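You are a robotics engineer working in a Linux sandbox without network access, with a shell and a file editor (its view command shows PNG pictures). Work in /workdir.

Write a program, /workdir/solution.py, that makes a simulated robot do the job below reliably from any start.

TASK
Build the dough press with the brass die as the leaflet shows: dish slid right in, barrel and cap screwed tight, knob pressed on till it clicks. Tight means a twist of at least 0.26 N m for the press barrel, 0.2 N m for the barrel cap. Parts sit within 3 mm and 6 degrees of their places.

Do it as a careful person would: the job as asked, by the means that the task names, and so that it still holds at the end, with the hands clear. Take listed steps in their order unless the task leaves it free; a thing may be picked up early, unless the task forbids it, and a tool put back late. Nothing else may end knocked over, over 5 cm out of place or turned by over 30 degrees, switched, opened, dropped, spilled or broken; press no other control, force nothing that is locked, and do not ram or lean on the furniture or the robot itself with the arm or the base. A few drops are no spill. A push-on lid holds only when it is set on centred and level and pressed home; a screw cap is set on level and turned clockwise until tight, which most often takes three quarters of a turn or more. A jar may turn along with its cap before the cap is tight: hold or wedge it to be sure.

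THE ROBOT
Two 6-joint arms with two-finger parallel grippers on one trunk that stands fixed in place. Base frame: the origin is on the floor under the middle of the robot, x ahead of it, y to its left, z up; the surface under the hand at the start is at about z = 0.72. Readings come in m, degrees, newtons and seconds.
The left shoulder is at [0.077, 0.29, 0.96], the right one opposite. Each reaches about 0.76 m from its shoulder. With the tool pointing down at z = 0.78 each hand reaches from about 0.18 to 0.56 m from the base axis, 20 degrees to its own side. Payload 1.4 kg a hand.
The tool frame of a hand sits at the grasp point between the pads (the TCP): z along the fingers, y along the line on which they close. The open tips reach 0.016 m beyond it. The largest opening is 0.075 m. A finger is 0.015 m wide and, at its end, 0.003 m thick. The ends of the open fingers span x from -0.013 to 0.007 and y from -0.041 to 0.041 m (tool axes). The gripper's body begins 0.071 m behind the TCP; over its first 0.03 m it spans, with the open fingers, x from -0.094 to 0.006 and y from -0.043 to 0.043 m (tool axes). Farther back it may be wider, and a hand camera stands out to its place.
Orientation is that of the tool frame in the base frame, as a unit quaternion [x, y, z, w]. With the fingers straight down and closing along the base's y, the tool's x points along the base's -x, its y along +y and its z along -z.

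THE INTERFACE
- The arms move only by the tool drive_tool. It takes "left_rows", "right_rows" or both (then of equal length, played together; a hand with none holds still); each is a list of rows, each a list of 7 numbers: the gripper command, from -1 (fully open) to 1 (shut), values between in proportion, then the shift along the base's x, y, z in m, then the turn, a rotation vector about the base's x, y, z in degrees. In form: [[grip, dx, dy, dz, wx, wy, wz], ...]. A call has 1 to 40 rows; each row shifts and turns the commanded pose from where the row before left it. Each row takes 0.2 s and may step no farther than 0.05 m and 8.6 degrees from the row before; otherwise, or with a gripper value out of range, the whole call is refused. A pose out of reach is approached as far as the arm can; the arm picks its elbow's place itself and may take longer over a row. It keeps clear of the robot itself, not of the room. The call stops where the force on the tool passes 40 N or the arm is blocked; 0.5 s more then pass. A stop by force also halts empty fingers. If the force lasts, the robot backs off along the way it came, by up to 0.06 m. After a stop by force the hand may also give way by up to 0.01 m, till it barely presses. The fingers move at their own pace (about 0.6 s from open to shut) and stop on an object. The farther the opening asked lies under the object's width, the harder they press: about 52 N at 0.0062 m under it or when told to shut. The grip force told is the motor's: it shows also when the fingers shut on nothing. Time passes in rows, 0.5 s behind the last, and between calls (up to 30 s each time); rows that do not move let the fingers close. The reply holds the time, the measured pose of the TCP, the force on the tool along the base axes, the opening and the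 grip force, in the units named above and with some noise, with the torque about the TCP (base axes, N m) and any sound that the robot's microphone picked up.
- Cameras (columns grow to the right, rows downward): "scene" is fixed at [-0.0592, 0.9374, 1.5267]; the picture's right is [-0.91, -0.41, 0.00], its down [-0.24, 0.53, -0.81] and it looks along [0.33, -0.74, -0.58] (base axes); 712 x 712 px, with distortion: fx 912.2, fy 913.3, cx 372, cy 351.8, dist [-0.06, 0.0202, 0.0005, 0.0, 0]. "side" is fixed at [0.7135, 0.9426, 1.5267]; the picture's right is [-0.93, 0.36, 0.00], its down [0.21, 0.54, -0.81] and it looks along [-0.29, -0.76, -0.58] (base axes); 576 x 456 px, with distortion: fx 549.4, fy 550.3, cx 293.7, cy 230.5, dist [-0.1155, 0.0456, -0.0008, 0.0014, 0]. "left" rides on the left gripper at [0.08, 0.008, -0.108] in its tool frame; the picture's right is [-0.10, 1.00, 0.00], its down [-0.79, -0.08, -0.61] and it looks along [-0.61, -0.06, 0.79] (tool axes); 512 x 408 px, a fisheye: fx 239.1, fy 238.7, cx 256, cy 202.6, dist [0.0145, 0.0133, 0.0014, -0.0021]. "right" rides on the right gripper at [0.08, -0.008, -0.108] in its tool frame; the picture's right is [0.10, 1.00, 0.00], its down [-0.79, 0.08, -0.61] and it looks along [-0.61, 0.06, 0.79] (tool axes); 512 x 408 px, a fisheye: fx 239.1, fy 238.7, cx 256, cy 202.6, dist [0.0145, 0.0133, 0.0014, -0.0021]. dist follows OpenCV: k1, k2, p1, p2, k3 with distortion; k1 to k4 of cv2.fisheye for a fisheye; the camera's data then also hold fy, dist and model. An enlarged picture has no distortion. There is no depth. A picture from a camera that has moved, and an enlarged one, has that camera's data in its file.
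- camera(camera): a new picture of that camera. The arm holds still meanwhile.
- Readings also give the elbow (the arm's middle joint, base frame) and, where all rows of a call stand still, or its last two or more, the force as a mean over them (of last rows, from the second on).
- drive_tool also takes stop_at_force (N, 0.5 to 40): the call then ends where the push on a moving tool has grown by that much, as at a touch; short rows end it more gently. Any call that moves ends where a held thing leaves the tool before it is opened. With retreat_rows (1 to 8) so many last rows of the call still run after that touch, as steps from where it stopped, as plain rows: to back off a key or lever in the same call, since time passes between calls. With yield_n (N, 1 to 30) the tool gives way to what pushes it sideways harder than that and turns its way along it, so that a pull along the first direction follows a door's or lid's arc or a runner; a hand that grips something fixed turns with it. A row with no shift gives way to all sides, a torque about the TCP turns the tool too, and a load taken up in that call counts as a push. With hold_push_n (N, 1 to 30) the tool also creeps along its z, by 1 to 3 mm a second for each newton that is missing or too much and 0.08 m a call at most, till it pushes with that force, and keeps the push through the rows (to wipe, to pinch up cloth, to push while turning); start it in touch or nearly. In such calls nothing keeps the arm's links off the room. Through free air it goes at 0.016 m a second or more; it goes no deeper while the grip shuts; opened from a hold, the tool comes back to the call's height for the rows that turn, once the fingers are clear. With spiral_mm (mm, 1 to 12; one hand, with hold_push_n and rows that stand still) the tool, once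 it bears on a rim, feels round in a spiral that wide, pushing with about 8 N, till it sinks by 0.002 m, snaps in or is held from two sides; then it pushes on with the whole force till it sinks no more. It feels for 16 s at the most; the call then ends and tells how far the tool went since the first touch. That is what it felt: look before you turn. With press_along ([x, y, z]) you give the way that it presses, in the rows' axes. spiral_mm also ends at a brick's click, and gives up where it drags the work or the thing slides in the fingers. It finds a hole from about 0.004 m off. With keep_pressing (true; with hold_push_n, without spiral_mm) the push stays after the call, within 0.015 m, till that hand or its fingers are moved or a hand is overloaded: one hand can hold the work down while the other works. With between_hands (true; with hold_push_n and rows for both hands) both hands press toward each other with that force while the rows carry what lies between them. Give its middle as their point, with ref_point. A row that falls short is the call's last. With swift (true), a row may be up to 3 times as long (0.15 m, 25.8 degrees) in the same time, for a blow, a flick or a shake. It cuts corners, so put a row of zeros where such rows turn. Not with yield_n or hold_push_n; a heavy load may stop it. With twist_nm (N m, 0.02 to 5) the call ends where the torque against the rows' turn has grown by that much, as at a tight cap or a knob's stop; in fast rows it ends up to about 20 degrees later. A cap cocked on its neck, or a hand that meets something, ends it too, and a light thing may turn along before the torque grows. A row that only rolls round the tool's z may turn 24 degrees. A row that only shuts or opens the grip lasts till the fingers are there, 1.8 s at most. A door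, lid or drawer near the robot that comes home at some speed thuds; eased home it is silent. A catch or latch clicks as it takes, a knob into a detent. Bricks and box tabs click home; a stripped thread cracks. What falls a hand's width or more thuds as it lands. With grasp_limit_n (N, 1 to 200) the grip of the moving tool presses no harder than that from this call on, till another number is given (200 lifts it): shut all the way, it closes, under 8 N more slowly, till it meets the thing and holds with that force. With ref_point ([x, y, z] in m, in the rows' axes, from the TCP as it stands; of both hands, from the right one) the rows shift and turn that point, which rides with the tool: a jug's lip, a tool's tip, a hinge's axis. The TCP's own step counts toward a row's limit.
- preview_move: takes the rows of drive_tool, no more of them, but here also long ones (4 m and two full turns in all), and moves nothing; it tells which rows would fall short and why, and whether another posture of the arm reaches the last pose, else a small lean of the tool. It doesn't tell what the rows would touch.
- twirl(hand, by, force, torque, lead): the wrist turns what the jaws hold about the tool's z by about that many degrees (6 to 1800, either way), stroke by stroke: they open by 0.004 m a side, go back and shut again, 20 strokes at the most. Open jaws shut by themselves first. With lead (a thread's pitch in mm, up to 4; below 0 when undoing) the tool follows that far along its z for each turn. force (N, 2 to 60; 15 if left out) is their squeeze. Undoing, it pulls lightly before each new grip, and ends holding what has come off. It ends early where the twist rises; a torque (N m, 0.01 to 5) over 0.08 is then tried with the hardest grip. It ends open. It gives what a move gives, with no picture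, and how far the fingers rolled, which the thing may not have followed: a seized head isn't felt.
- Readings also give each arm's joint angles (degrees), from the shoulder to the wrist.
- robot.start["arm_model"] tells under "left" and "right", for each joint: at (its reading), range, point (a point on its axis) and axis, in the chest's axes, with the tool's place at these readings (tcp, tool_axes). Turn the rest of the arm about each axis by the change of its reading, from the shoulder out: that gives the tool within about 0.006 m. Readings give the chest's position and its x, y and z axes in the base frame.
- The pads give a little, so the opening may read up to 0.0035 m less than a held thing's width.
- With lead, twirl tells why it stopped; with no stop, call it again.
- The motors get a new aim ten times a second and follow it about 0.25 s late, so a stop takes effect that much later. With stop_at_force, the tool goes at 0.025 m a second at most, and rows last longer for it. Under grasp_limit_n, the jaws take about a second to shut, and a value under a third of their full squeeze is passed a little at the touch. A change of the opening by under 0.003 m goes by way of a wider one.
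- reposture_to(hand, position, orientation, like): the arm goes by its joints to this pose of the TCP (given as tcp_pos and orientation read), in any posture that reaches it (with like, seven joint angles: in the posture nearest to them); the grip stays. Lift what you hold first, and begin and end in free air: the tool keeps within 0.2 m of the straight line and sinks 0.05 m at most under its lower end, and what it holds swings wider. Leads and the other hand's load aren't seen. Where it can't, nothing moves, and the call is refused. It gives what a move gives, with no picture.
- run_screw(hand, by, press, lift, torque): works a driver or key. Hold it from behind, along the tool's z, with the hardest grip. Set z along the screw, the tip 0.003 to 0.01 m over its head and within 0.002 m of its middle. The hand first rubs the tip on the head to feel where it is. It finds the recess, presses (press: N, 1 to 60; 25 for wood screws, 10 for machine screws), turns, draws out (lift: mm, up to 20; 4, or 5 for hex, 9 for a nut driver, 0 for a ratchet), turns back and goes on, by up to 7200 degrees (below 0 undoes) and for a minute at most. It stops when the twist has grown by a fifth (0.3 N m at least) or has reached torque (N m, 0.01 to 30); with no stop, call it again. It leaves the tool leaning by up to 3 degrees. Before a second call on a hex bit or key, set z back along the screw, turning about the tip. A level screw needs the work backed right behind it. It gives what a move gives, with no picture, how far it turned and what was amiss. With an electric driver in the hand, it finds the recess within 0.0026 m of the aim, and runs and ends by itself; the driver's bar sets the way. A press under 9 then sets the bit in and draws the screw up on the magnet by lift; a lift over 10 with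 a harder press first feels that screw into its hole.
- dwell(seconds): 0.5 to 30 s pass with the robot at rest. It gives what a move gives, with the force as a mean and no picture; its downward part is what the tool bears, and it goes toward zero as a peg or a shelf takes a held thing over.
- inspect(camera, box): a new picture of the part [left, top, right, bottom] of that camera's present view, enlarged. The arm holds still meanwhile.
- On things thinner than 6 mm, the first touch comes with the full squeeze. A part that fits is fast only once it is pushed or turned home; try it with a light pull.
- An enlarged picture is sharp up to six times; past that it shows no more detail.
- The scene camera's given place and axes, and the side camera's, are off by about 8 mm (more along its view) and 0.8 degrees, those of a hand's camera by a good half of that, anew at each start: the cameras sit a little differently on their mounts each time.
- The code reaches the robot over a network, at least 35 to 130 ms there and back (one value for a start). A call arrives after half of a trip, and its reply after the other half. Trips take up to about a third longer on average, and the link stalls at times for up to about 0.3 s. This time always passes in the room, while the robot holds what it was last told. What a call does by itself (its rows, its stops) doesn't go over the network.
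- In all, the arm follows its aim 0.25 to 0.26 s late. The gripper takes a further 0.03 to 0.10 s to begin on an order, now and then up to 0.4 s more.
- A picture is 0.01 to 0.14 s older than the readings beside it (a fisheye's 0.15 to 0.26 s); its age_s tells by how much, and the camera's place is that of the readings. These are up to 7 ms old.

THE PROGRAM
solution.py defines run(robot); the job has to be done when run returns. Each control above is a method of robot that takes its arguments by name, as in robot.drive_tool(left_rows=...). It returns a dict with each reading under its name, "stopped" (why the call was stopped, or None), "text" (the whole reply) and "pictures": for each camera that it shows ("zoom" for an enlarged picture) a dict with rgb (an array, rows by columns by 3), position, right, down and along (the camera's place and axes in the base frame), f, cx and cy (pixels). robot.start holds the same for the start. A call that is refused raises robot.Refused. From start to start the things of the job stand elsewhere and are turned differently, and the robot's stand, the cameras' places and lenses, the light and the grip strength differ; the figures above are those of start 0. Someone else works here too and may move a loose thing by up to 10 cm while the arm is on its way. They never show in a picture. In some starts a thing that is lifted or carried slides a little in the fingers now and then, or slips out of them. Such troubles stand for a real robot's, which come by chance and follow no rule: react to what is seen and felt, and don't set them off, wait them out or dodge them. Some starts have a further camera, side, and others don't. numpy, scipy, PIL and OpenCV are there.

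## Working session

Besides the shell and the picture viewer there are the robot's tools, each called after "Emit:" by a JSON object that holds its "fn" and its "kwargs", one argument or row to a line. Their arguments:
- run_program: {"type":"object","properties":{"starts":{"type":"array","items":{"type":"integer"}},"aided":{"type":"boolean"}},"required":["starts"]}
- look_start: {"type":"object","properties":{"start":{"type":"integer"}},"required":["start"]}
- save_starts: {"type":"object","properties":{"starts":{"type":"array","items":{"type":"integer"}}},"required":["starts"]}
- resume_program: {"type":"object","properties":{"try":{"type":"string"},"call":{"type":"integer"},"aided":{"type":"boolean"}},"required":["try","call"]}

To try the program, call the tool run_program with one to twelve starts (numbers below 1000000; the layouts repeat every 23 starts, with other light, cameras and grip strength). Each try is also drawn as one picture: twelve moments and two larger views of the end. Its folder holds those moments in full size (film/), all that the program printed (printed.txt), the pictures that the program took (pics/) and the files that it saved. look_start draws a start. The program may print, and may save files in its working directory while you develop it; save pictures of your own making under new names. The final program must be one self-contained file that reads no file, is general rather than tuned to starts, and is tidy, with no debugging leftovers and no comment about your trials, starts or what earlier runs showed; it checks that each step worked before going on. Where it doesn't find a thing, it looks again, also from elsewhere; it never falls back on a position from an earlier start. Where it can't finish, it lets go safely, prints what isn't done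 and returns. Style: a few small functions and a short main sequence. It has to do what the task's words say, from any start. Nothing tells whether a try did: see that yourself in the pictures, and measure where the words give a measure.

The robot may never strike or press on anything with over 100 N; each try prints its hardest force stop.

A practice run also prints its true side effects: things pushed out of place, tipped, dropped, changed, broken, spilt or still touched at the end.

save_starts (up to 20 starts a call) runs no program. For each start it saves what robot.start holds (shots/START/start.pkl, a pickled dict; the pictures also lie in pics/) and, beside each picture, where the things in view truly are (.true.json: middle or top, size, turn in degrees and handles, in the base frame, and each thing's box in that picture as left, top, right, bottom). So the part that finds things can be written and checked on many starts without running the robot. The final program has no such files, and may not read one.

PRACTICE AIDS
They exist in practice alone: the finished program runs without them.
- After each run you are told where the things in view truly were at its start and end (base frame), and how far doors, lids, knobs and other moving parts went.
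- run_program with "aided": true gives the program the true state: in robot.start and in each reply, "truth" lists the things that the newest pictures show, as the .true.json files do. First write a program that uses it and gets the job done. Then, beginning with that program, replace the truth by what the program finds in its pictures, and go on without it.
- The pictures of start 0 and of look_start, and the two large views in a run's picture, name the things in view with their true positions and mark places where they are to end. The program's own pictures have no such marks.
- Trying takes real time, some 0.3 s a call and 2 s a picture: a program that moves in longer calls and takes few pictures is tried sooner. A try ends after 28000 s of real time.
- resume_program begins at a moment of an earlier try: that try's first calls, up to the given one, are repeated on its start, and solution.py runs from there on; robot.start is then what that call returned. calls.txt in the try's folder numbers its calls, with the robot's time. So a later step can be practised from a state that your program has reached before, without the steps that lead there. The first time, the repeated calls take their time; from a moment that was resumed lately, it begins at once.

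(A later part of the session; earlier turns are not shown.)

View /workdir/v/a.png

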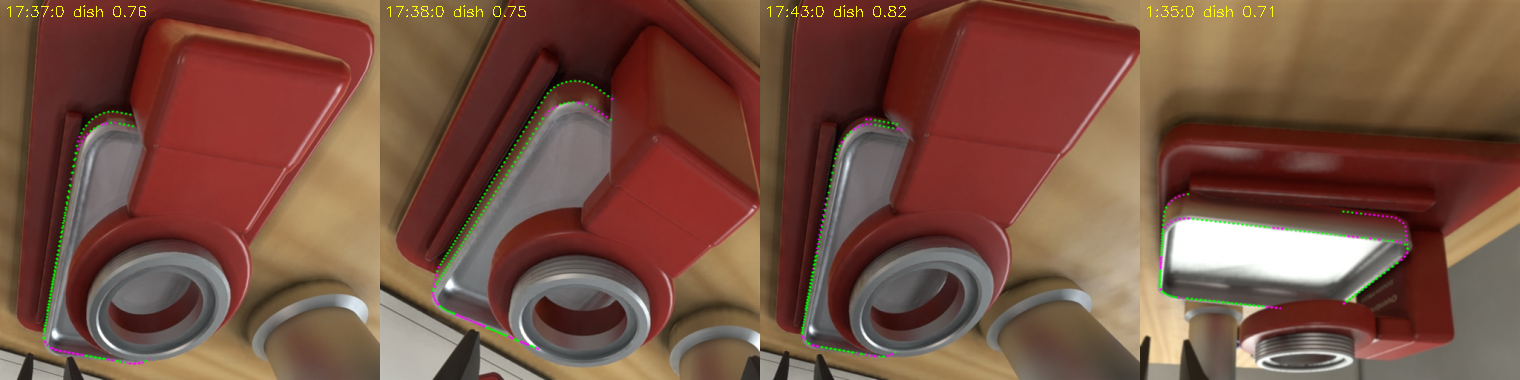

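Emit:
{"fn": "run_program", "kwargs": {
  "starts": [235,236,237,238,239,240,241,242,243,245,246,247]
}}

```text
start 235: the program ran to its end; ended at 884 s after 486 calls; force stops 0; side effects: none; picture: runs/035_start235/film.png
truly, at the start (base frame, m): press stand middle [0.489, -0.097, 0.762], turned -91.0 degrees; catch dish middle [0.484, -0.36, 0.729], turned -60.0 degrees; stick die middle [0.405, 0.02, 0.726], turned -66.0 degrees; press gasket middle [0.385, 0.12, 0.734], turned -123.0 degrees; press plunger middle [0.516, -0.246, 0.787], turned 171.0 degrees; press barrel middle [0.512, 0.037, 0.774], turned 46.0 degrees; barrel cap middle [0.43, -0.217, 0.728], turned -60.0 degrees; palm knob middle [0.529, 0.213, 0.732], turned 111.0 degrees; noodle die middle [0.39, 0.195, 0.726], turned -90.0 degrees; gasket rest middle [0.385, 0.12, 0.726], turned -123.0 degrees; blue tray left inner wall middle [0.47, -0.538, 0.721], turned to 0.0 degrees (shut 90.0, open 0.0); blue tray left front ear middle [0.381, -0.591, 0.721], turned to 0.0 degrees (shut 90.0, open 0.0)
truly, at the end (base frame, m): press stand middle [0.489, -0.097, 0.762], turned -91.0 degrees; catch dish middle [0.475, -0.098, 0.741], turned -92.0 degrees; stick die middle [0.494, -0.098, 0.808], turned -65.0 degrees; press gasket middle [0.494, -0.097, 0.807], turned -137.0 degrees; press plunger middle [0.493, -0.097, 0.881], turned -171.0 degrees; press barrel middle [0.494, -0.098, 0.85], turned 25.0 degrees; barrel cap middle [0.494, -0.098, 0.902], turned -50.0 degrees; palm knob middle [0.493, -0.097, 0.951], turned 89.0 degrees; noodle die middle [0.39, 0.195, 0.726], turned -90.0 degrees; blue tray left front ear middle [0.381, -0.591, 0.721], turned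 to 0.0 degrees (shut 90.0, open 0.0); blue tray left inner wall middle [0.47, -0.538, 0.721], turned to 0.0 degrees (shut 90.0, open 0.0); blue tray left wall top middle [0.47, -0.565, 0.721], turned to 0.0 degrees (shut 90.0, open 0.0); blue tray left outer wall middle [0.47, -0.593, 0.721], turned to 0.0 degrees (shut 90.0, open 0.0); gasket rest middle [0.385, 0.12, 0.726], turned -123.0 degrees; blue tray front wall middle [0.379, -0.72, 0.721], turned to 0.0 degrees (shut 90.0, open 0.0); blue tray left back ear middle [0.559, -0.591, 0.721], turned to 0.0 degrees (shut 90.0, open 0.0)
truly, parts that move: blue tray left inner wall turns from 90 (shut) to 0 (open) degrees: 0 at the start, 0 to 0 on the way, 0 at the end; blue tray left front ear turns from 90 (shut) to 0 (open) degrees: 0 at the start, 0 to 0 on the way, 0 at the end; blue tray left wall top turns from 90 (shut) to 0 (open) degrees: 0 at the start, 0 to 0 on the way, 0 at the end; blue tray left outer wall turns from 90 (shut) to 0 (open) degrees: 0 at the start, 0 to 0 on the way, 0 at the end; blue tray left back ear turns from 90 (shut) to 0 (open) degrees: 0 at the start, 0 to 0 on the way, 0 at the end; blue tray front wall turns from 90 (shut) to 0 (open) degrees: 0 at the start, 0 to 0 on the way, 0 at the end; blue tray back wall turns from 90 (shut) to 0 (open) degrees: 0 at the start, 0 to 0 on the way, 0 at the end

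start 236: the program ran to its end; ended at 1187 s after 756 calls; force stops 0; side effects: none; picture: runs/035_start236/film.png
truly, at the start (base frame, m): press stand middle [0.43, 0.005, 0.762], turned 18.0 degrees; catch dish middle [0.504, -0.294, 0.729], turned -6.0 degrees; stick die middle [0.385, 0.152, 0.726], turned -158.0 degrees; press gasket middle [0.455, 0.241, 0.734], turned -90.0 degrees; press plunger middle [0.522, -0.152, 0.787], turned 52.0 degrees; press barrel middle [0.53, 0.155, 0.774], turned 38.0 degrees; barrel cap middle [0.404, -0.188, 0.728], turned -93.0 degrees; palm knob middle [0.685, 0.246, 0.732], turned 47.0 degrees; gasket rest middle [0.455, 0.241, 0.726], turned -90.0 degrees; noodle die middle [0.39, 0.295, 0.726], turned -90.0 degrees; blue tray left inner wall middle [0.47, -0.438, 0.721], turned to 0.0 degrees (shut 90.0, open 0.0); blue tray left front ear middle [0.381, -0.491, 0.721], turned to 0.0 degrees (shut 90.0, open 0.0); blue tray left wall top middle [0.47, -0.465, 0.721], turned to 0.0 degrees (shut 90.0, open 0.0); blue tray left outer wall middle [0.47, -0.493, 0.721], turned to 0.0 degrees (shut 90.0, open 0.0); leaflet middle [0.708, -0.069, 0.853], turned -93.0 degrees; blue tray left back ear middle [0.559, -0.491, 0.721], turned to 0.0 degrees (shut 90.0, open 0.0)
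truly, at the end (base frame, m): press stand middle [0.43, 0.005, 0.762], turned 18.0 degrees; catch dish middle [0.434, -0.008, 0.741], turned 18.0 degrees; stick die middle [0.428, 0.01, 0.808], turned 162.0 degrees; press gasket middle [0.428, 0.01, 0.807], turned -139.0 degrees; press plunger middle [0.429, 0.01, 0.881], turned 75.0 degrees; press barrel middle [0.428, 0.01, 0.85], turned 6.0 degrees; barrel cap middle [0.428, 0.01, 0.902], turned -74.0 degrees; palm knob middle [0.429, 0.01, 0.951], turned 13.0 degrees; noodle die middle [0.39, 0.295, 0.726], turned -90.0 degrees; blue tray left front ear middle [0.381, -0.491, 0.721], turned to 0.0 degrees (shut 90.0, open 0.0); blue tray left inner wall middle [0.47, -0.438, 0.721], turned to 0.0 degrees (shut 90.0, open 0.0); blue tray left wall top middle [0.47, -0.465, 0.721], turned to 0.0 degrees (shut 90.0, open 0.0); blue tray left outer wall middle [0.47, -0.493, 0.721], turned to 0.0 degrees (shut 90.0, open 0.0); gasket rest middle [0.455, 0.241, 0.726], turned -90.0 degrees; blue tray front wall middle [0.379, -0.62, 0.721], turned to 0.0 degrees (shut 90.0, open 0.0); blue tray left back ear middle [0.559, -0.491, 0.721], turned to 0.0 degrees (shut 90.0, open 0.0)
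truly, parts that move: blue tray left inner wall turns from 90 (shut) to 0 (open) degrees: 0 at the start, 0 to 0 on the way, 0 at the end; blue tray left front ear turns from 90 (shut) to 0 (open) degrees: 0 at the start, 0 to 0 on the way, 0 at the end; blue tray left wall top turns from 90 (shut) to 0 (open) degrees: 0 at the start, 0 to 0 on the way, 0 at the end; blue tray left outer wall turns from 90 (shut) to 0 (open) degrees: 0 at the start, 0 to 0 on the way, 0 at the end; blue tray left back ear turns from 90 (shut) to 0 (open) degrees: 0 at the start, 0 to 0 on the way, 0 at the end; blue tray front wall turns from 90 (shut) to 0 (open) degrees: 0 at the start, 0 to 0 on the way, 0 at the end; blue tray back wall turns from 90 (shut) to 0 (open) degrees: 0 at the start, 0 to 0 on the way, 0 at the end

start 237: the program ran to its end; ended at 896 s after 519 calls; force stops 0; side effects: none; picture: runs/035_start237/film.png
truly, at the start (base frame, m): press stand middle [0.46, -0.03, 0.762], turned -90.0 degrees; catch dish middle [0.453, -0.332, 0.729], turned -18.0 degrees; stick die middle [0.382, 0.084, 0.726], turned -154.0 degrees; press gasket middle [0.417, 0.167, 0.734], turned -94.0 degrees; press plunger middle [0.477, -0.175, 0.787], turned 45.0 degrees; press barrel middle [0.458, 0.089, 0.774], turned 102.0 degrees; barrel cap middle [0.374, -0.175, 0.728], turned 31.0 degrees; palm knob middle [0.564, 0.195, 0.732], turned 109.0 degrees; noodle die middle [0.39, 0.245, 0.726], turned -90.0 degrees; gasket rest middle [0.417, 0.167, 0.726], turned -94.0 degrees; blue tray left inner wall middle [0.47, -0.488, 0.721], turned to 0.0 degrees (shut 90.0, open 0.0); leaflet middle [0.727, -0.093, 0.853], turned -104.0 degrees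; blue tray left wall top middle [0.47, -0.515, 0.721], turned to 0.0 degrees (shut 90.0, open 0.0); egg middle [0.757, -0.203, 1.076], turned 17.0 degrees; side plate middle [0.765, -0.2, 1.06], turned 90.0 degrees; blue tray left front ear middle [0.381, -0.541, 0.721], turned to 0.0 degrees (shut 90.0, open 0.0)
truly, at the end (base frame, m): press stand middle [0.46, -0.03, 0.762], turned -90.0 degrees; catch dish middle [0.446, -0.029, 0.741], turned 90.0 degrees; stick die middle [0.465, -0.03, 0.808], turned 161.0 degrees; press gasket middle [0.465, -0.03, 0.807], turned -119.0 degrees; press plunger middle [0.465, -0.03, 0.881], turned 62.0 degrees; press barrel middle [0.465, -0.03, 0.85], turned 79.0 degrees; barrel cap middle [0.465, -0.03, 0.902], turned 42.0 degrees; palm knob middle [0.465, -0.03, 0.951], turned 81.0 degrees; noodle die middle [0.39, 0.245, 0.726], turned -90.0 degrees; blue tray left front ear middle [0.381, -0.541, 0.721], turned to 0.0 degrees (shut 90.0, open 0.0); blue tray left inner wall middle [0.47, -0.488, 0.721], turned to 0.0 degrees (shut 90.0, open 0.0); blue tray left wall top middle [0.47, -0.515, 0.721], turned to 0.0 degrees (shut 90.0, open 0.0); blue tray left outer wall middle [0.47, -0.543, 0.721], turned to 0.0 degrees (shut 90.0, open 0.0); gasket rest middle [0.417, 0.167, 0.726], turned -94.0 degrees; blue tray front wall middle [0.379, -0.67, 0.721], turned to 0.0 degrees (shut 90.0, open 0.0); blue tray left back ear middle [0.559, -0.541, 0.721], turned to 0.0 degrees (shut 90.0, open 0.0)
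truly, parts that move: blue tray left inner wall turns from 90 (shut) to 0 (open) degrees: 0 at the start, 0 to 0 on the way, 0 at the end; blue tray left wall top turns from 90 (shut) to 0 (open) degrees: 0 at the start, 0 to 0 on the way, 0 at the end; blue tray left front ear turns from 90 (shut) to 0 (open) degrees: 0 at the start, 0 to 0 on the way, 0 at the end; blue tray left outer wall turns from 90 (shut) to 0 (open) degrees: 0 at the start, 0 to 0 on the way, 0 at the end; blue tray front wall turns from 90 (shut) to 0 (open) degrees: 0 at the start, 0 to 0 on the way, 0 at the end; blue tray left back ear turns from 90 (shut) to 0 (open) degrees: 0 at the start, 0 to 0 on the way, 0 at the end

start 238: the program ran to its end; ended at 878 s after 514 calls; force stops 0; side effects: none; picture: runs/035_start238/film.png
truly, at the start (base frame, m): press stand middle [0.486, 0.084, 0.762], turned -89.0 degrees; catch dish middle [0.479, -0.241, 0.729], turned -127.0 degrees; stick die middle [0.443, 0.239, 0.726], turned -174.0 degrees; press gasket middle [0.429, 0.308, 0.734], turned -100.0 degrees; press plunger middle [0.515, -0.053, 0.787], turned 18.0 degrees; press barrel middle [0.521, 0.233, 0.774], turned 54.0 degrees; barrel cap middle [0.427, -0.071, 0.728], turned -91.0 degrees; palm knob middle [0.619, 0.305, 0.732], turned 61.0 degrees; gasket rest middle [0.429, 0.308, 0.726], turned -100.0 degrees; noodle die middle [0.44, 0.395, 0.726], turned -90.0 degrees; blue tray left inner wall middle [0.52, -0.338, 0.721], turned to 0.0 degrees (shut 90.0, open 0.0); blue tray left front ear middle [0.431, -0.391, 0.721], turned to 0.0 degrees (shut 90.0, open 0.0); blue tray left wall top middle [0.52, -0.365, 0.721], turned to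 0.0 degrees (shut 90.0, open 0.0); blue tray left outer wall middle [0.52, -0.392, 0.721], turned to 0.0 degrees (shut 90.0, open 0.0)
truly, at the end (base frame, m): press stand middle [0.486, 0.084, 0.762], turned -89.0 degrees; catch dish middle [0.472, 0.083, 0.741], turned -90.0 degrees; stick die middle [0.492, 0.084, 0.808], turned 168.0 degrees; press gasket middle [0.491, 0.084, 0.807], turned -107.0 degrees; press plunger middle [0.491, 0.084, 0.881], turned 29.0 degrees; press barrel middle [0.491, 0.084, 0.85], turned 21.0 degrees; barrel cap middle [0.491, 0.084, 0.902], turned -76.0 degrees; palm knob middle [0.491, 0.084, 0.951], turned 34.0 degrees; noodle die middle [0.44, 0.395, 0.726], turned -90.0 degrees; gasket rest middle [0.429, 0.308, 0.726], turned -100.0 degrees; blue tray left front ear middle [0.431, -0.391, 0.721], turned to 0.0 degrees (shut 90.0, open 0.0); blue tray front wall middle [0.43, -0.52, 0.721], turned to 0.0 degrees (shut 90.0, open 0.0); blue tray left outer wall middle [0.52, -0.392, 0.721], turned to 0.0 degrees (shut 90.0, open 0.0); blue tray left wall top middle [0.52, -0.365, 0.721], turned to 0.0 degrees (shut 90.0, open 0.0); blue tray left inner wall middle [0.52, -0.338, 0.721], turned to 0.0 degrees (shut 90.0, open 0.0); blue tray middle [0.52, -0.52, 0.721], turned -90.0 degrees
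truly, parts that move: blue tray left inner wall turns from 90 (shut) to 0 (open) degrees: 0 at the start, 0 to 0 on the way, 0 at the end; blue tray left front ear turns from 90 (shut) to 0 (open) degrees: 0 at the start, 0 to 0 on the way, 0 at the end; blue tray left wall top turns from 90 (shut) to 0 (open) degrees: 0 at the start, 0 to 0 on the way, 0 at the end; blue tray left outer wall turns from 90 (shut) to 0 (open) degrees: 0 at the start, 0 to 0 on the way, 0 at the end; blue tray front wall turns from 90 (shut) to 0 (open) degrees: 0 at the start, 0 to 0 on the way, 0 at the end; blue tray right front ear turns from 90 (shut) to 0 (open) degrees: 0 at the start, 0 to 0 on the way, 0 at the end; blue tray left back ear turns from 90 (shut) to 0 (open) degrees: 0 at the start, 0 to 0 on the way, 0 at the end

start 239: the program ran to its end; ended at 965 s after 559 calls; force stops 0; side effects: none; picture: runs/035_start239/film.png
truly, at the start (base frame, m): press stand middle [0.434, -0.054, 0.762], turned -89.0 degrees; catch dish middle [0.374, -0.307, 0.729], turned -99.0 degrees; stick die middle [0.291, -0.024, 0.726], turned 5.0 degrees; press gasket middle [0.321, 0.168, 0.734], turned -76.0 degrees; press plunger middle [0.499, -0.332, 0.787], turned 75.0 degrees; press barrel middle [0.436, 0.08, 0.774], turned 4.0 degrees; barrel cap middle [0.464, -0.205, 0.728], turned -124.0 degrees; palm knob middle [0.436, 0.224, 0.732], turned 155.0 degrees; gasket rest middle [0.321, 0.168, 0.726], turned -76.0 degrees; blue tray left inner wall middle [0.42, -0.488, 0.721], turned to 0.0 degrees (shut 90.0, open 0.0); blue tray left front ear middle [0.331, -0.541, 0.721], turned to 0.0 degrees (shut 90.0, open 0.0); blue tray left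 wall top middle [0.42, -0.515, 0.721], turned to 0.0 degrees (shut 90.0, open 0.0); blue tray left outer wall middle [0.42, -0.543, 0.721], turned to 0.0 degrees (shut 90.0, open 0.0); noodle die middle [0.34, 0.245, 0.726], turned -90.0 degrees; blue tray left back ear middle [0.509, -0.541, 0.721], turned to 0.0 degrees (shut 90.0, open 0.0); blue tray front wall middle [0.329, -0.67, 0.721], turned to 0.0 degrees (shut 90.0, open 0.0)
truly, at the end (base frame, m): press stand middle [0.434, -0.054, 0.762], turned -89.0 degrees; catch dish middle [0.42, -0.053, 0.741], turned -89.0 degrees; stick die middle [0.439, -0.054, 0.808], turned -12.0 degrees; press gasket middle [0.439, -0.054, 0.807], turned -132.0 degrees; press plunger middle [0.439, -0.053, 0.881], turned 111.0 degrees; press barrel middle [0.439, -0.054, 0.85], turned -19.0 degrees; barrel cap middle [0.439, -0.054, 0.902], turned -107.0 degrees; palm knob middle [0.439, -0.053, 0.951], turned 124.0 degrees; noodle die middle [0.34, 0.245, 0.726], turned -90.0 degrees; blue tray left front ear middle [0.331, -0.541, 0.721], turned to 0.0 degrees (shut 90.0, open 0.0); blue tray left inner wall middle [0.42, -0.488, 0.721], turned to 0.0 degrees (shut 90.0, open 0.0); blue tray left wall top middle [0.42, -0.515, 0.721], turned to 0.0 degrees (shut 90.0, open 0.0); blue tray left outer wall middle [0.42, -0.543, 0.721], turned to 0.0 degrees (shut 90.0, open 0.0); gasket rest middle [0.321, 0.168, 0.726], turned -76.0 degrees; blue tray left back ear middle [0.509, -0.541, 0.721], turned to 0.0 degrees (shut 90.0, open 0.0); blue tray front wall middle [0.329, -0.67, 0.721], turned to 0.0 degrees (shut 90.0, open 0.0)
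truly, parts that move: blue tray left inner wall turns from 90 (shut) to 0 (open) degrees: 0 at the start, 0 to 0 on the way, 0 at the end; blue tray left front ear turns from 90 (shut) to 0 (open) degrees: 0 at the start, 0 to 0 on the way, 0 at the end; blue tray left wall top turns from 90 (shut) to 0 (open) degrees: 0 at the start, 0 to 0 on the way, 0 at the end; blue tray left outer wall turns from 90 (shut) to 0 (open) degrees: 0 at the start, 0 to 0 on the way, 0 at the end; blue tray left back ear turns from 90 (shut) to 0 (open) degrees: 0 at the start, 0 to 0 on the way, 0 at the end; blue tray front wall turns from 90 (shut) to 0 (open) degrees: 0 at the start, 0 to 0 on the way, 0 at the end

start 240: the program ran to its end; ended at 836 s after 484 calls; force stops 0; side effects: none; picture: runs/035_start240/film.png
truly, at the start (base frame, m): press stand middle [0.494, 0.066, 0.762], turned -85.0 degrees; catch dish middle [0.487, -0.209, 0.729], turned 9.0 degrees; stick die middle [0.432, 0.196, 0.726], turned 22.0 degrees; press gasket middle [0.447, 0.272, 0.734], turned -81.0 degrees; press plunger middle [0.529, -0.073, 0.787], turned -117.0 degrees; press barrel middle [0.57, 0.209, 0.774], turned -96.0 degrees; barrel cap middle [0.423, -0.095, 0.728], turned -177.0 degrees; palm knob middle [0.546, 0.33, 0.732], turned 32.0 degrees; gasket rest middle [0.447, 0.272, 0.726], turned -81.0 degrees; noodle die middle [0.44, 0.345, 0.726], turned -90.0 degrees; blue tray left inner wall middle [0.52, -0.388, 0.721], turned to 0.0 degrees (shut 90.0, open 0.0); blue tray left front ear middle [0.431, -0.441, 0.721], turned to 0.0 degrees (shut 90.0, open 0.0); blue tray left wall top middle [0.52, -0.415, 0.721], turned to 0.0 degrees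 (shut 90.0, open 0.0)
truly, at the end (base frame, m): press stand middle [0.494, 0.066, 0.762], turned -85.0 degrees; catch dish middle [0.48, 0.065, 0.741], turned 94.0 degrees; stick die middle [0.499, 0.066, 0.808], turned 9.0 degrees; press gasket middle [0.499, 0.066, 0.807], turned -115.0 degrees; press plunger middle [0.499, 0.067, 0.881], turned -107.0 degrees; press barrel middle [0.499, 0.066, 0.85], turned -124.0 degrees; barrel cap middle [0.499, 0.066, 0.902], turned -158.0 degrees; palm knob middle [0.499, 0.067, 0.951], turned 0.0 degrees; noodle die middle [0.44, 0.345, 0.726], turned -90.0 degrees; blue tray left front ear middle [0.431, -0.441, 0.721], turned to 0.0 degrees (shut 90.0, open 0.0); gasket rest middle [0.447, 0.272, 0.726], turned -81.0 degrees; blue tray left inner wall middle [0.52, -0.388, 0.721], turned to 0.0 degrees (shut 90.0, open 0.0); blue tray front wall middle [0.43, -0.57, 0.721], turned to 0.0 degrees (shut 90.0, open 0.0); blue tray left wall top middle [0.52, -0.415, 0.721], turned to 0.0 degrees (shut 90.0, open 0.0); blue tray left outer wall middle [0.52, -0.442, 0.721], turned to 0.0 degrees (shut 90.0, open 0.0); blue tray middle [0.52, -0.57, 0.721], turned -90.0 degrees
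truly, parts that move: blue tray left inner wall turns from 90 (shut) to 0 (open) degrees: 0 at the start, 0 to 0 on the way, 0 at the end; blue tray left front ear turns from 90 (shut) to 0 (open) degrees: 0 at the start, 0 to 0 on the way, 0 at the end; blue tray left wall top turns from 90 (shut) to 0 (open) degrees: 0 at the start, 0 to 0 on the way, 0 at the end; blue tray front wall turns from 90 (shut) to 0 (open) degrees: 0 at the start, 0 to 0 on the way, 0 at the end; blue tray left outer wall turns from 90 (shut) to 0 (open) degrees: 0 at the start, 0 to 0 on the way, 0 at the end; blue tray left back ear turns from 90 (shut) to 0 (open) degrees: 0 at the start, 0 to 0 on the way, 0 at the end

start 241: the program ran to its end; ended at 988 s after 563 calls; force stops 0; side effects: none; picture: runs/035_start241/film.png
truly, at the start (base frame, m): press stand middle [0.583, 0.02, 0.762], turned -94.0 degrees; catch dish middle [0.519, -0.275, 0.729], turned -106.0 degrees; stick die middle [0.488, 0.142, 0.726], turned -77.0 degrees; press gasket middle [0.477, 0.214, 0.734], turned -72.0 degrees; press plunger middle [0.436, -0.129, 0.787], turned -4.0 degrees; press barrel middle [0.596, 0.161, 0.774], turned 176.0 degrees; barrel cap middle [0.522, -0.154, 0.728], turned 129.0 degrees; palm knob middle [0.654, 0.264, 0.732], turned -153.0 degrees; blue tray left front ear middle [0.481, -0.491, 0.721], turned to 0.0 degrees (shut 90.0, open 0.0); blue tray front wall middle [0.479, -0.62, 0.721], turned to 0.0 degrees (shut 90.0, open 0.0); blue tray left outer wall middle [0.57, -0.493, 0.721], turned to 0.0 degrees (shut 90.0, open 0.0); blue tray left wall top middle [0.57, -0.465, 0.721], turned to 0.0 degrees (shut 90.0, open 0.0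); blue tray middle [0.57, -0.62, 0.721], turned -90.0 degrees; blue tray right front ear middle [0.481, -0.749, 0.721], turned to 0.0 degrees (shut 90.0, open 0.0); blue tray left inner wall middle [0.57, -0.438, 0.721], turned to 0.0 degrees (shut 90.0, open 0.0); noodle die middle [0.49, 0.295, 0.726], turned -90.0 degrees
truly, at the end (base frame, m): press stand middle [0.583, 0.02, 0.762], turned -94.0 degrees; catch dish middle [0.57, 0.022, 0.741], turned -94.0 degrees; stick die middle [0.589, 0.019, 0.808], turned -75.0 degrees; press gasket middle [0.589, 0.02, 0.807], turned -117.0 degrees; press plunger middle [0.588, 0.02, 0.881], turned 2.0 degrees; press barrel middle [0.588, 0.02, 0.85], turned 152.0 degrees; barrel cap middle [0.588, 0.02, 0.902], turned 141.0 degrees; palm knob middle [0.588, 0.02, 0.951], turned -147.0 degrees; blue tray left front ear middle [0.481, -0.491, 0.721], turned to 0.0 degrees (shut 90.0, open 0.0); noodle die middle [0.49, 0.295, 0.726], turned -90.0 degrees; gasket rest middle [0.477, 0.214, 0.726], turned -72.0 degrees; blue tray left inner wall middle [0.57, -0.438, 0.721], turned to 0.0 degrees (shut 90.0, open 0.0); blue tray left wall top middle [0.57, -0.465, 0.721], turned to 0.0 degrees (shut 90.0, open 0.0); blue tray left outer wall middle [0.57, -0.493, 0.721], turned to 0.0 degrees (shut 90.0, open 0.0); blue tray front wall middle [0.479, -0.62, 0.721], turned to 0.0 degrees (shut 90.0, open 0.0); blue tray middle [0.57, -0.62, 0.721], turned -90.0 degrees
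truly, parts that move: blue tray left front ear turns from 90 (shut) to 0 (open) degrees: 0 at the start, 0 to 0 on the way, 0 at the end; blue tray front wall turns from 90 (shut) to 0 (open) degrees: 0 at the start, 0 to 0 on the way, 0 at the end; blue tray left outer wall turns from 90 (shut) to 0 (open) degrees: 0 at the start, 0 to 0 on the way, 0 at the end; blue tray left wall top turns from 90 (shut) to 0 (open) degrees: 0 at the start, 0 to 0 on the way, 0 at the end; blue tray right front ear turns from 90 (shut) to 0 (open) degrees: 0 at the start, 0 to 0 on the way, 0 at the end; blue tray left inner wall turns from 90 (shut) to 0 (open) degrees: 0 at the start, 0 to 0 on the way, 0 at the end; blue tray left back ear turns from 90 (shut) to 0 (open) degrees: 0 at the start, 0 to 0 on the way, 0 at the end

start 242: the program ran to its end; ended at 870 s after 487 calls; force stops 0; side effects: none; picture: runs/035_start242/film.png
truly, at the start (base frame, m): press stand middle [0.341, 0.048, 0.762], turned -83.0 degrees; catch dish middle [0.402, -0.254, 0.729], turned -115.0 degrees; stick die middle [0.282, 0.166, 0.726], turned 161.0 degrees; press gasket middle [0.32, 0.284, 0.734], turned -92.0 degrees; press plunger middle [0.374, -0.102, 0.787], turned -23.0 degrees; press barrel middle [0.434, 0.229, 0.774], turned 120.0 degrees; barrel cap middle [0.294, -0.087, 0.728], turned -32.0 degrees; palm knob middle [0.525, 0.36, 0.732], turned 18.0 degrees; noodle die middle [0.29, 0.345, 0.726], turned -90.0 degrees; gasket rest middle [0.32, 0.284, 0.726], turned -92.0 degrees; egg middle [0.657, -0.103, 1.076], turned 17.0 degrees; side plate middle [0.665, -0.1, 1.06], turned 90.0 degrees; blue tray left inner wall middle [0.37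, -0.388, 0.721], turned to 0.0 degrees (shut 90.0, open 0.0); leaflet middle [0.629, 0.031, 0.853], turned -78.0 degrees; blue tray left wall top middle [0.37, -0.415, 0.721], turned to 0.0 degrees (shut 90.0, open 0.0); blue tray left front ear middle [0.281, -0.441, 0.721], turned to 0.0 degrees (shut 90.0, open 0.0)
truly, at the end (base frame, m): press stand middle [0.341, 0.048, 0.762], turned -83.0 degrees; catch dish middle [0.328, 0.046, 0.741], turned -83.0 degrees; stick die middle [0.346, 0.048, 0.808], turned 160.0 degrees; press gasket middle [0.346, 0.048, 0.807], turned -130.0 degrees; press plunger middle [0.347, 0.048, 0.881], turned -4.0 degrees; press barrel middle [0.346, 0.048, 0.85], turned 78.0 degrees; barrel cap middle [0.346, 0.048, 0.902], turned -26.0 degrees; palm knob middle [0.347, 0.048, 0.951], turned -30.0 degrees; noodle die middle [0.29, 0.345, 0.726], turned -90.0 degrees; blue tray left front ear middle [0.281, -0.441, 0.721], turned to 0.0 degrees (shut 90.0, open 0.0); blue tray left inner wall middle [0.37, -0.388, 0.721], turned to 0.0 degrees (shut 90.0, open 0.0); blue tray left wall top middle [0.37, -0.415, 0.721], turned to 0.0 degrees (shut 90.0, open 0.0); gasket rest middle [0.32, 0.284, 0.726], turned -92.0 degrees; blue tray left outer wall middle [0.37, -0.443, 0.721], turned to 0.0 degrees (shut 90.0, open 0.0); blue tray left back ear middle [0.459, -0.441, 0.721], turned to 0.0 degrees (shut 90.0, open 0.0); blue tray front wall middle [0.279, -0.57, 0.721], turned to 0.0 degrees (shut 90.0, open 0.0)
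truly, parts that move: blue tray left inner wall turns from 90 (shut) to 0 (open) degrees: 0 at the start, 0 to 0 on the way, 0 at the end; blue tray left wall top turns from 90 (shut) to 0 (open) degrees: 0 at the start, 0 to 0 on the way, 0 at the end; blue tray left front ear turns from 90 (shut) to 0 (open) degrees: 0 at the start, 0 to 0 on the way, 0 at the end; blue tray left outer wall turns from 90 (shut) to 0 (open) degrees: 0 at the start, 0 to 0 on the way, 0 at the end; blue tray left back ear turns from 90 (shut) to 0 (open) degrees: 0 at the start, 0 to 0 on the way, 0 at the end; blue tray front wall turns from 90 (shut) to 0 (open) degrees: 0 at the start, 0 to 0 on the way, 0 at the end

start 243: the program ran to its end; ended at 983 s after 591 calls; force stops 0; side effects: none; picture: runs/035_start243/film.png
truly, at the start (base frame, m): press stand middle [0.477, 0.119, 0.762], turned -96.0 degrees; catch dish middle [0.515, -0.193, 0.729], turned -60.0 degrees; stick die middle [0.374, 0.232, 0.726], turned -123.0 degrees; press gasket middle [0.394, 0.327, 0.734], turned -95.0 degrees; press plunger middle [0.55, -0.012, 0.787], turned 99.0 degrees; press barrel middle [0.502, 0.266, 0.774], turned 126.0 degrees; barrel cap middle [0.416, -0.068, 0.728], turned 159.0 degrees; palm knob middle [0.557, 0.398, 0.732], turned 121.0 degrees; blue tray front wall middle [0.38, -0.52, 0.721], turned to 0.0 degrees (shut 90.0, open 0.0); blue tray left front ear middle [0.381, -0.391, 0.721], turned to 0.0 degrees (shut 90.0, open 0.0); blue tray middle [0.47, -0.52, 0.721], turned -90.0 degrees; gasket rest middle [0.394, 0.327, 0.726], turned -95.0 degrees; blue tray left outer wall middle [0.47, -0.392, 0.721], turned to 0.0 degrees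 (shut 90.0, open 0.0); blue tray left wall top middle [0.47, -0.365, 0.721], turned to 0.0 degrees (shut 90.0, open 0.0); blue tray right front ear middle [0.381, -0.649, 0.721], turned to 0.0 degrees (shut 90.0, open 0.0); blue tray left inner wall middle [0.47, -0.338, 0.721], turned to 0.0 degrees (shut 90.0, open 0.0)
truly, at the end (base frame, m): press stand middle [0.477, 0.119, 0.762], turned -97.0 degrees; catch dish middle [0.464, 0.121, 0.741], turned -97.0 degrees; stick die middle [0.483, 0.118, 0.808], turned -134.0 degrees; press gasket middle [0.483, 0.118, 0.807], turned -114.0 degrees; press plunger middle [0.482, 0.119, 0.881], turned 108.0 degrees; press barrel middle [0.482, 0.118, 0.85], turned 98.0 degrees; barrel cap middle [0.482, 0.118, 0.902], turned -179.0 degrees; palm knob middle [0.482, 0.119, 0.951], turned 66.0 degrees; blue tray left front ear middle [0.381, -0.391, 0.721], turned to 0.0 degrees (shut 90.0, open 0.0); noodle die middle [0.39, 0.395, 0.726], turned -90.0 degrees; gasket rest middle [0.394, 0.327, 0.726], turned -95.0 degrees; blue tray front wall middle [0.38, -0.52, 0.721], turned to 0.0 degrees (shut 90.0, open 0.0); blue tray left outer wall middle [0.47, -0.392, 0.721], turned to 0.0 degrees (shut 90.0, open 0.0); blue tray left wall top middle [0.47, -0.365, 0.721], turned to 0.0 degrees (shut 90.0, open 0.0); blue tray left inner wall middle [0.47, -0.338, 0.721], turned to 0.0 degrees (shut 90.0, open 0.0); blue tray middle [0.47, -0.52, 0.721], turned -90.0 degrees
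truly, parts that move: blue tray front wall turns from 90 (shut) to 0 (open) degrees: 0 at the start, 0 to 0 on the way, 0 at the end; blue tray left front ear turns from 90 (shut) to 0 (open) degrees: 0 at the start, 0 to 0 on the way, 0 at the end; blue tray left outer wall turns from 90 (shut) to 0 (open) degrees: 0 at the start, 0 to 0 on the way, 0 at the end; blue tray left wall top turns from 90 (shut) to 0 (open) degrees: 0 at the start, 0 to 0 on the way, 0 at the end; blue tray right front ear turns from 90 (shut) to 0 (open) degrees: 0 at the start, 0 to 0 on the way, 0 at the end; blue tray left inner wall turns from 90 (shut) to 0 (open) degrees: 0 at the start, 0 to 0 on the way, 0 at the end; blue tray left back ear turns from 90 (shut) to 0 (open) degrees: 0 at the start, 0 to 0 on the way, 0 at the end

start 245: the program ran to its end; ended at 897 s after 501 calls; force stops 0; side effects: none; picture: runs/035_start245/film.png
truly, at the start (base frame, m): press stand middle [0.519, 0.038, 0.762], turned -82.0 degrees; catch dish middle [0.505, -0.226, 0.729], turned 71.0 degrees; stick die middle [0.446, 0.15, 0.726], turned 175.0 degrees; press gasket middle [0.478, 0.259, 0.734], turned -104.0 degrees; press plunger middle [0.507, -0.094, 0.787], turned 51.0 degrees; press barrel middle [0.57, 0.201, 0.774], turned 164.0 degrees; barrel cap middle [0.424, -0.115, 0.728], turned 10.0 degrees; palm knob middle [0.545, 0.328, 0.732], turned -93.0 degrees; noodle die middle [0.44, 0.345, 0.726], turned -90.0 degrees; gasket rest middle [0.478, 0.259, 0.726], turned -104.0 degrees; blue tray left inner wall middle [0.52, -0.388, 0.721], turned to 0.0 degrees (shut 90.0, open 0.0); blue tray left front ear middle [0.431, -0.441, 0.721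], turned to 0.0 degrees (shut 90.0, open 0.0); blue tray left wall top middle [0.52, -0.415, 0.721], turned to 0.0 degrees (shut 90.0, open 0.0)
truly, at the end (base frame, m): press stand middle [0.519, 0.038, 0.762], turned -82.0 degrees; catch dish middle [0.505, 0.037, 0.741], turned 98.0 degrees; stick die middle [0.524, 0.038, 0.808], turned 165.0 degrees; press gasket middle [0.524, 0.039, 0.807], turned -118.0 degrees; press plunger middle [0.524, 0.039, 0.881], turned 64.0 degrees; press barrel middle [0.524, 0.039, 0.85], turned 134.0 degrees; barrel cap middle [0.524, 0.039, 0.902], turned 27.0 degrees; palm knob middle [0.524, 0.039, 0.951], turned -126.0 degrees; noodle die middle [0.44, 0.345, 0.726], turned -90.0 degrees; blue tray left front ear middle [0.431, -0.441, 0.721], turned to 0.0 degrees (shut 90.0, open 0.0); gasket rest middle [0.478, 0.259, 0.726], turned -104.0 degrees; blue tray front wall middle [0.429, -0.57, 0.721], turned to 0.0 degrees (shut 90.0, open 0.0); blue tray left inner wall middle [0.52, -0.388, 0.721], turned to 0.0 degrees (shut 90.0, open 0.0); blue tray left wall top middle [0.52, -0.415, 0.721], turned to 0.0 degrees (shut 90.0, open 0.0); blue tray left outer wall middle [0.52, -0.443, 0.721], turned to 0.0 degrees (shut 90.0, open 0.0); blue tray middle [0.52, -0.57, 0.721], turned -90.0 degrees
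truly, parts that move: blue tray left inner wall turns from 90 (shut) to 0 (open) degrees: 0 at the start, 0 to 0 on the way, 0 at the end; blue tray left front ear turns from 90 (shut) to 0 (open) degrees: 0 at the start, 0 to 0 on the way, 0 at the end; blue tray left wall top turns from 90 (shut) to 0 (open) degrees: 0 at the start, 0 to 0 on the way, 0 at the end; blue tray front wall turns from 90 (shut) to 0 (open) degrees: 0 at the start, 0 to 0 on the way, 0 at the end; blue tray left outer wall turns from 90 (shut) to 0 (open) degrees: 0 at the start, 0 to 0 on the way, 0 at the end; blue tray left back ear turns from 90 (shut) to 0 (open) degrees: 0 at the start, 0 to 0 on the way, 0 at the end

start 246: the program ran to its end; ended at 958 s after 568 calls; force stops 0; side effects: none; picture: runs/035_start246/film.png
truly, at the start (base frame, m): press stand middle [0.495, -0.001, 0.762], turned -94.0 degrees; catch dish middle [0.464, -0.284, 0.729], turned 26.0 degrees; stick die middle [0.433, 0.115, 0.726], turned 91.0 degrees; press gasket middle [0.417, 0.188, 0.734], turned -94.0 degrees; press plunger middle [0.529, -0.129, 0.787], turned -83.0 degrees; press barrel middle [0.547, 0.127, 0.774], turned -27.0 degrees; barrel cap middle [0.445, -0.162, 0.728], turned -5.0 degrees; palm knob middle [0.531, 0.254, 0.732], turned -54.0 degrees; gasket rest middle [0.417, 0.188, 0.726], turned -94.0 degrees; noodle die middle [0.44, 0.295, 0.726], turned -90.0 degrees; blue tray left inner wall middle [0.52, -0.438, 0.721], turned to 0.0 degrees (shut 90.0, open 0.0); blue tray left front ear middle [0.431, -0.491, 0.721], turned to 0.0 degrees (shut 90.0, open 0.0); blue tray left wall top middle [0.52, -0.465, 0.721], turned to 0.0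 degrees (shut 90.0, open 0.0); blue tray left outer wall middle [0.52, -0.493, 0.721], turned to 0.0 degrees (shut 90.0, open 0.0)
truly, at the end (base frame, m): press stand middle [0.495, -0.001, 0.762], turned -94.0 degrees; catch dish middle [0.481, 0.001, 0.741], turned 86.0 degrees; stick die middle [0.5, -0.001, 0.808], turned 84.0 degrees; press gasket middle [0.499, -0.001, 0.807], turned -122.0 degrees; press plunger middle [0.499, -0.001, 0.881], turned -64.0 degrees; press barrel middle [0.5, -0.001, 0.85], turned -53.0 degrees; barrel cap middle [0.5, -0.001, 0.902], turned 9.0 degrees; palm knob middle [0.499, -0.001, 0.951], turned -83.0 degrees; noodle die middle [0.44, 0.295, 0.726], turned -90.0 degrees; blue tray left front ear middle [0.431, -0.491, 0.721], turned to 0.0 degrees (shut 90.0, open 0.0); gasket rest middle [0.417, 0.188, 0.726], turned -94.0 degrees; blue tray left inner wall middle [0.52, -0.438, 0.721], turned to 0.0 degrees (shut 90.0, open 0.0); blue tray left wall top middle [0.52, -0.465, 0.721], turned to 0.0 degrees (shut 90.0, open 0.0); blue tray left outer wall middle [0.52, -0.493, 0.721], turned to 0.0 degrees (shut 90.0, open 0.0); blue tray front wall middle [0.429, -0.62, 0.721], turned to 0.0 degrees (shut 90.0, open 0.0); blue tray middle [0.52, -0.62, 0.721], turned -90.0 degrees
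truly, parts that move: blue tray left inner wall turns from 90 (shut) to 0 (open) degrees: 0 at the start, 0 to 0 on the way, 0 at the end; blue tray left front ear turns from 90 (shut) to 0 (open) degrees: 0 at the start, 0 to 0 on the way, 0 at the end; blue tray left wall top turns from 90 (shut) to 0 (open) degrees: 0 at the start, 0 to 0 on the way, 0 at the end; blue tray left outer wall turns from 90 (shut) to 0 (open) degrees: 0 at the start, 0 to 0 on the way, 0 at the end; blue tray front wall turns from 90 (shut) to 0 (open) degrees: 0 at the start, 0 to 0 on the way, 0 at the end; blue tray left back ear turns from 90 (shut) to 0 (open) degrees: 0 at the start, 0 to 0 on the way, 0 at the end

start 247: the program ran to its end; ended at 923 s after 538 calls; force stops 0; side effects: none; picture: runs/035_start247/film.png
truly, at the start (base frame, m): press stand middle [0.376, -0.011, 0.762], turned 103.0 degrees; catch dish middle [0.339, -0.331, 0.729], turned -162.0 degrees; stick die middle [0.281, 0.127, 0.726], turned -177.0 degrees; press gasket middle [0.323, 0.219, 0.734], turned -92.0 degrees; press plunger middle [0.38, -0.179, 0.787], turned 80.0 degrees; press barrel middle [0.387, 0.119, 0.774], turned -84.0 degrees; barrel cap middle [0.299, -0.2, 0.728], turned -166.0 degrees; palm knob middle [0.414, 0.248, 0.732], turned -9.0 degrees; gasket rest middle [0.323, 0.219, 0.726], turned -92.0 degrees; noodle die middle [0.29, 0.295, 0.726], turned -90.0 degrees; leaflet middle [0.597, -0.051, 0.853], turned -87.0 degrees; egg middle [0.657, -0.153, 1.076], turned 17.0 degrees; side plate middle [0.665, -0.15, 1.06], turned 90.0 degrees; trivet middle [0.68, 0.22, 1.059], turned 90.0 degrees; blue tray left inner wall middle [0.37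, -0.438, 0.721], turned to 0.0 degrees (shut 90.0, open 0.0); blue tray left wall top middle [0.37, -0.465, 0.721], turned to 0.0 degrees (shut 90.0, open 0.0)
truly, at the end (base frame, m): press stand middle [0.376, -0.011, 0.762], turned 103.0 degrees; catch dish middle [0.39, -0.007, 0.741], turned -78.0 degrees; stick die middle [0.371, -0.012, 0.808], turned -145.0 degrees; press gasket middle [0.371, -0.012, 0.807], turned -148.0 degrees; press plunger middle [0.372, -0.011, 0.881], turned 102.0 degrees; press barrel middle [0.371, -0.012, 0.85], turned -111.0 degrees; barrel cap middle [0.371, -0.012, 0.902], turned -74.0 degrees; palm knob middle [0.372, -0.011, 0.951], turned -45.0 degrees; noodle die middle [0.29, 0.295, 0.726], turned -90.0 degrees; blue tray left inner wall middle [0.37, -0.438, 0.721], turned to 0.0 degrees (shut 90.0, open 0.0); blue tray left front ear middle [0.281, -0.491, 0.721], turned to 0.0 degrees (shut 90.0, open 0.0); blue tray left wall top middle [0.37, -0.465, 0.721], turned to 0.0 degrees (shut 90.0, open 0.0); blue tray left outer wall middle [0.37, -0.493, 0.721], turned to 0.0 degrees (shut 90.0, open 0.0); gasket rest middle [0.323, 0.219, 0.726], turned -92.0 degrees; blue tray left back ear middle [0.459, -0.491, 0.721], turned to 0.0 degrees (shut 90.0, open 0.0); blue tray front wall middle [0.279, -0.62, 0.721], turned to 0.0 degrees (shut 90.0, open 0.0)
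truly, parts that move: blue tray left inner wall turns from 90 (shut) to 0 (open) degrees: 0 at the start, 0 to 0 on the way, 0 at the end; blue tray left wall top turns from 90 (shut) to 0 (open) degrees: 0 at the start, 0 to 0 on the way, 0 at the end; blue tray left front ear turns from 90 (shut) to 0 (open) degrees: 0 at the start, 0 to 0 on the way, 0 at the end; blue tray left outer wall turns from 90 (shut) to 0 (open) degrees: 0 at the start, 0 to 0 on the way, 0 at the end; blue tray left back ear turns from 90 (shut) to 0 (open) degrees: 0 at the start, 0 to 0 on the way, 0 at the end; blue tray front wall turns from 90 (shut) to 0 (open) degrees: 0 at the start, 0 to 0 on the way, 0 at the end
```

```bash
cd /workdir; cat src/[1-9]_*.py | cmp - solution.py && echo "solution.py = tidy build"; ls runs/035_start236; for d in runs/035_start*; do echo "${d##*start} printed: $(wc -c < $d/printed.txt)"; done; head -c 600 runs/035_start236/printed.txt; sed -n '1,3p;55,62p' runs/035_start236/calls.txt | cut -c1-330; grep -il "snap\|click" runs/035_start236/*.* ; cat dev/twist.py
```

```text
solution.py = tidy build
calls.txt
film
film.png
pics
printed.txt
solution.py
235 printed: 0
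236 printed: 0
237 printed: 0
238 printed: 0
239 printed: 0
240 printed: 0
241 printed: 0
242 printed: 0
243 printed: 0
245 printed: 0
246 printed: 0
247 printed: 0
1 2.7 s drive_tool
2 5.5 s drive_tool
3 5.5 s camera
55 81.5 s drive_tool
56 82.6 s drive_tool
57 83.8 s drive_tool
58 85.0 s drive_tool
59 86.2 s drive_tool
60 87.3 s drive_tool
61 88.5 s drive_tool
62 89.7 s drive_tool
runs/035_start236/solution.py
import sys,re,glob
for d in sorted(glob.glob(f'/workdir/runs/{sys.argv[1]}_start*')):
    on=False; s=d.split('start')[-1]+':'; seq=[]
    for l in open(d+'/log.txt'):
        if l.startswith('== screw'): on=True; seq=[]; name=l.split()[2]; continue
        if on and (l.startswith('==') or 'TRUE stand' in l):
            on=False; s+=f' {name[:3]} '+' '.join(seq[-12:])
            m=re.search(r'yaw (\S+)',l); s+=' yaw '+(m[1] if m else '?')+' |'
        if not on: continue
        m=re.match(r'#\d+ \S+ \w n(\d+) (.*)p \[.*F \[(.*?)\] T \[(.*?)\] gap (\S+) (\S+)(.*)',l)
        if m:
            F=[float(x) for x in m[3].split(',')]; T=float(m[4].split(',')[2])
            if 'twist_nm' in m[2]: seq=[('S' if 'STOP' in m[7] else 's')+f'{T:.2f}']
            elif m[1]=='3' and float(m[6])>20 and 'grasp' not in m[2]: seq.append(f'{T:.2f}({(F[0]**2+F[1]**2)**.5:.0f})')
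        if 'MOVED stand' in l: seq.append('M')
    print(s.replace('0.','.'))
```

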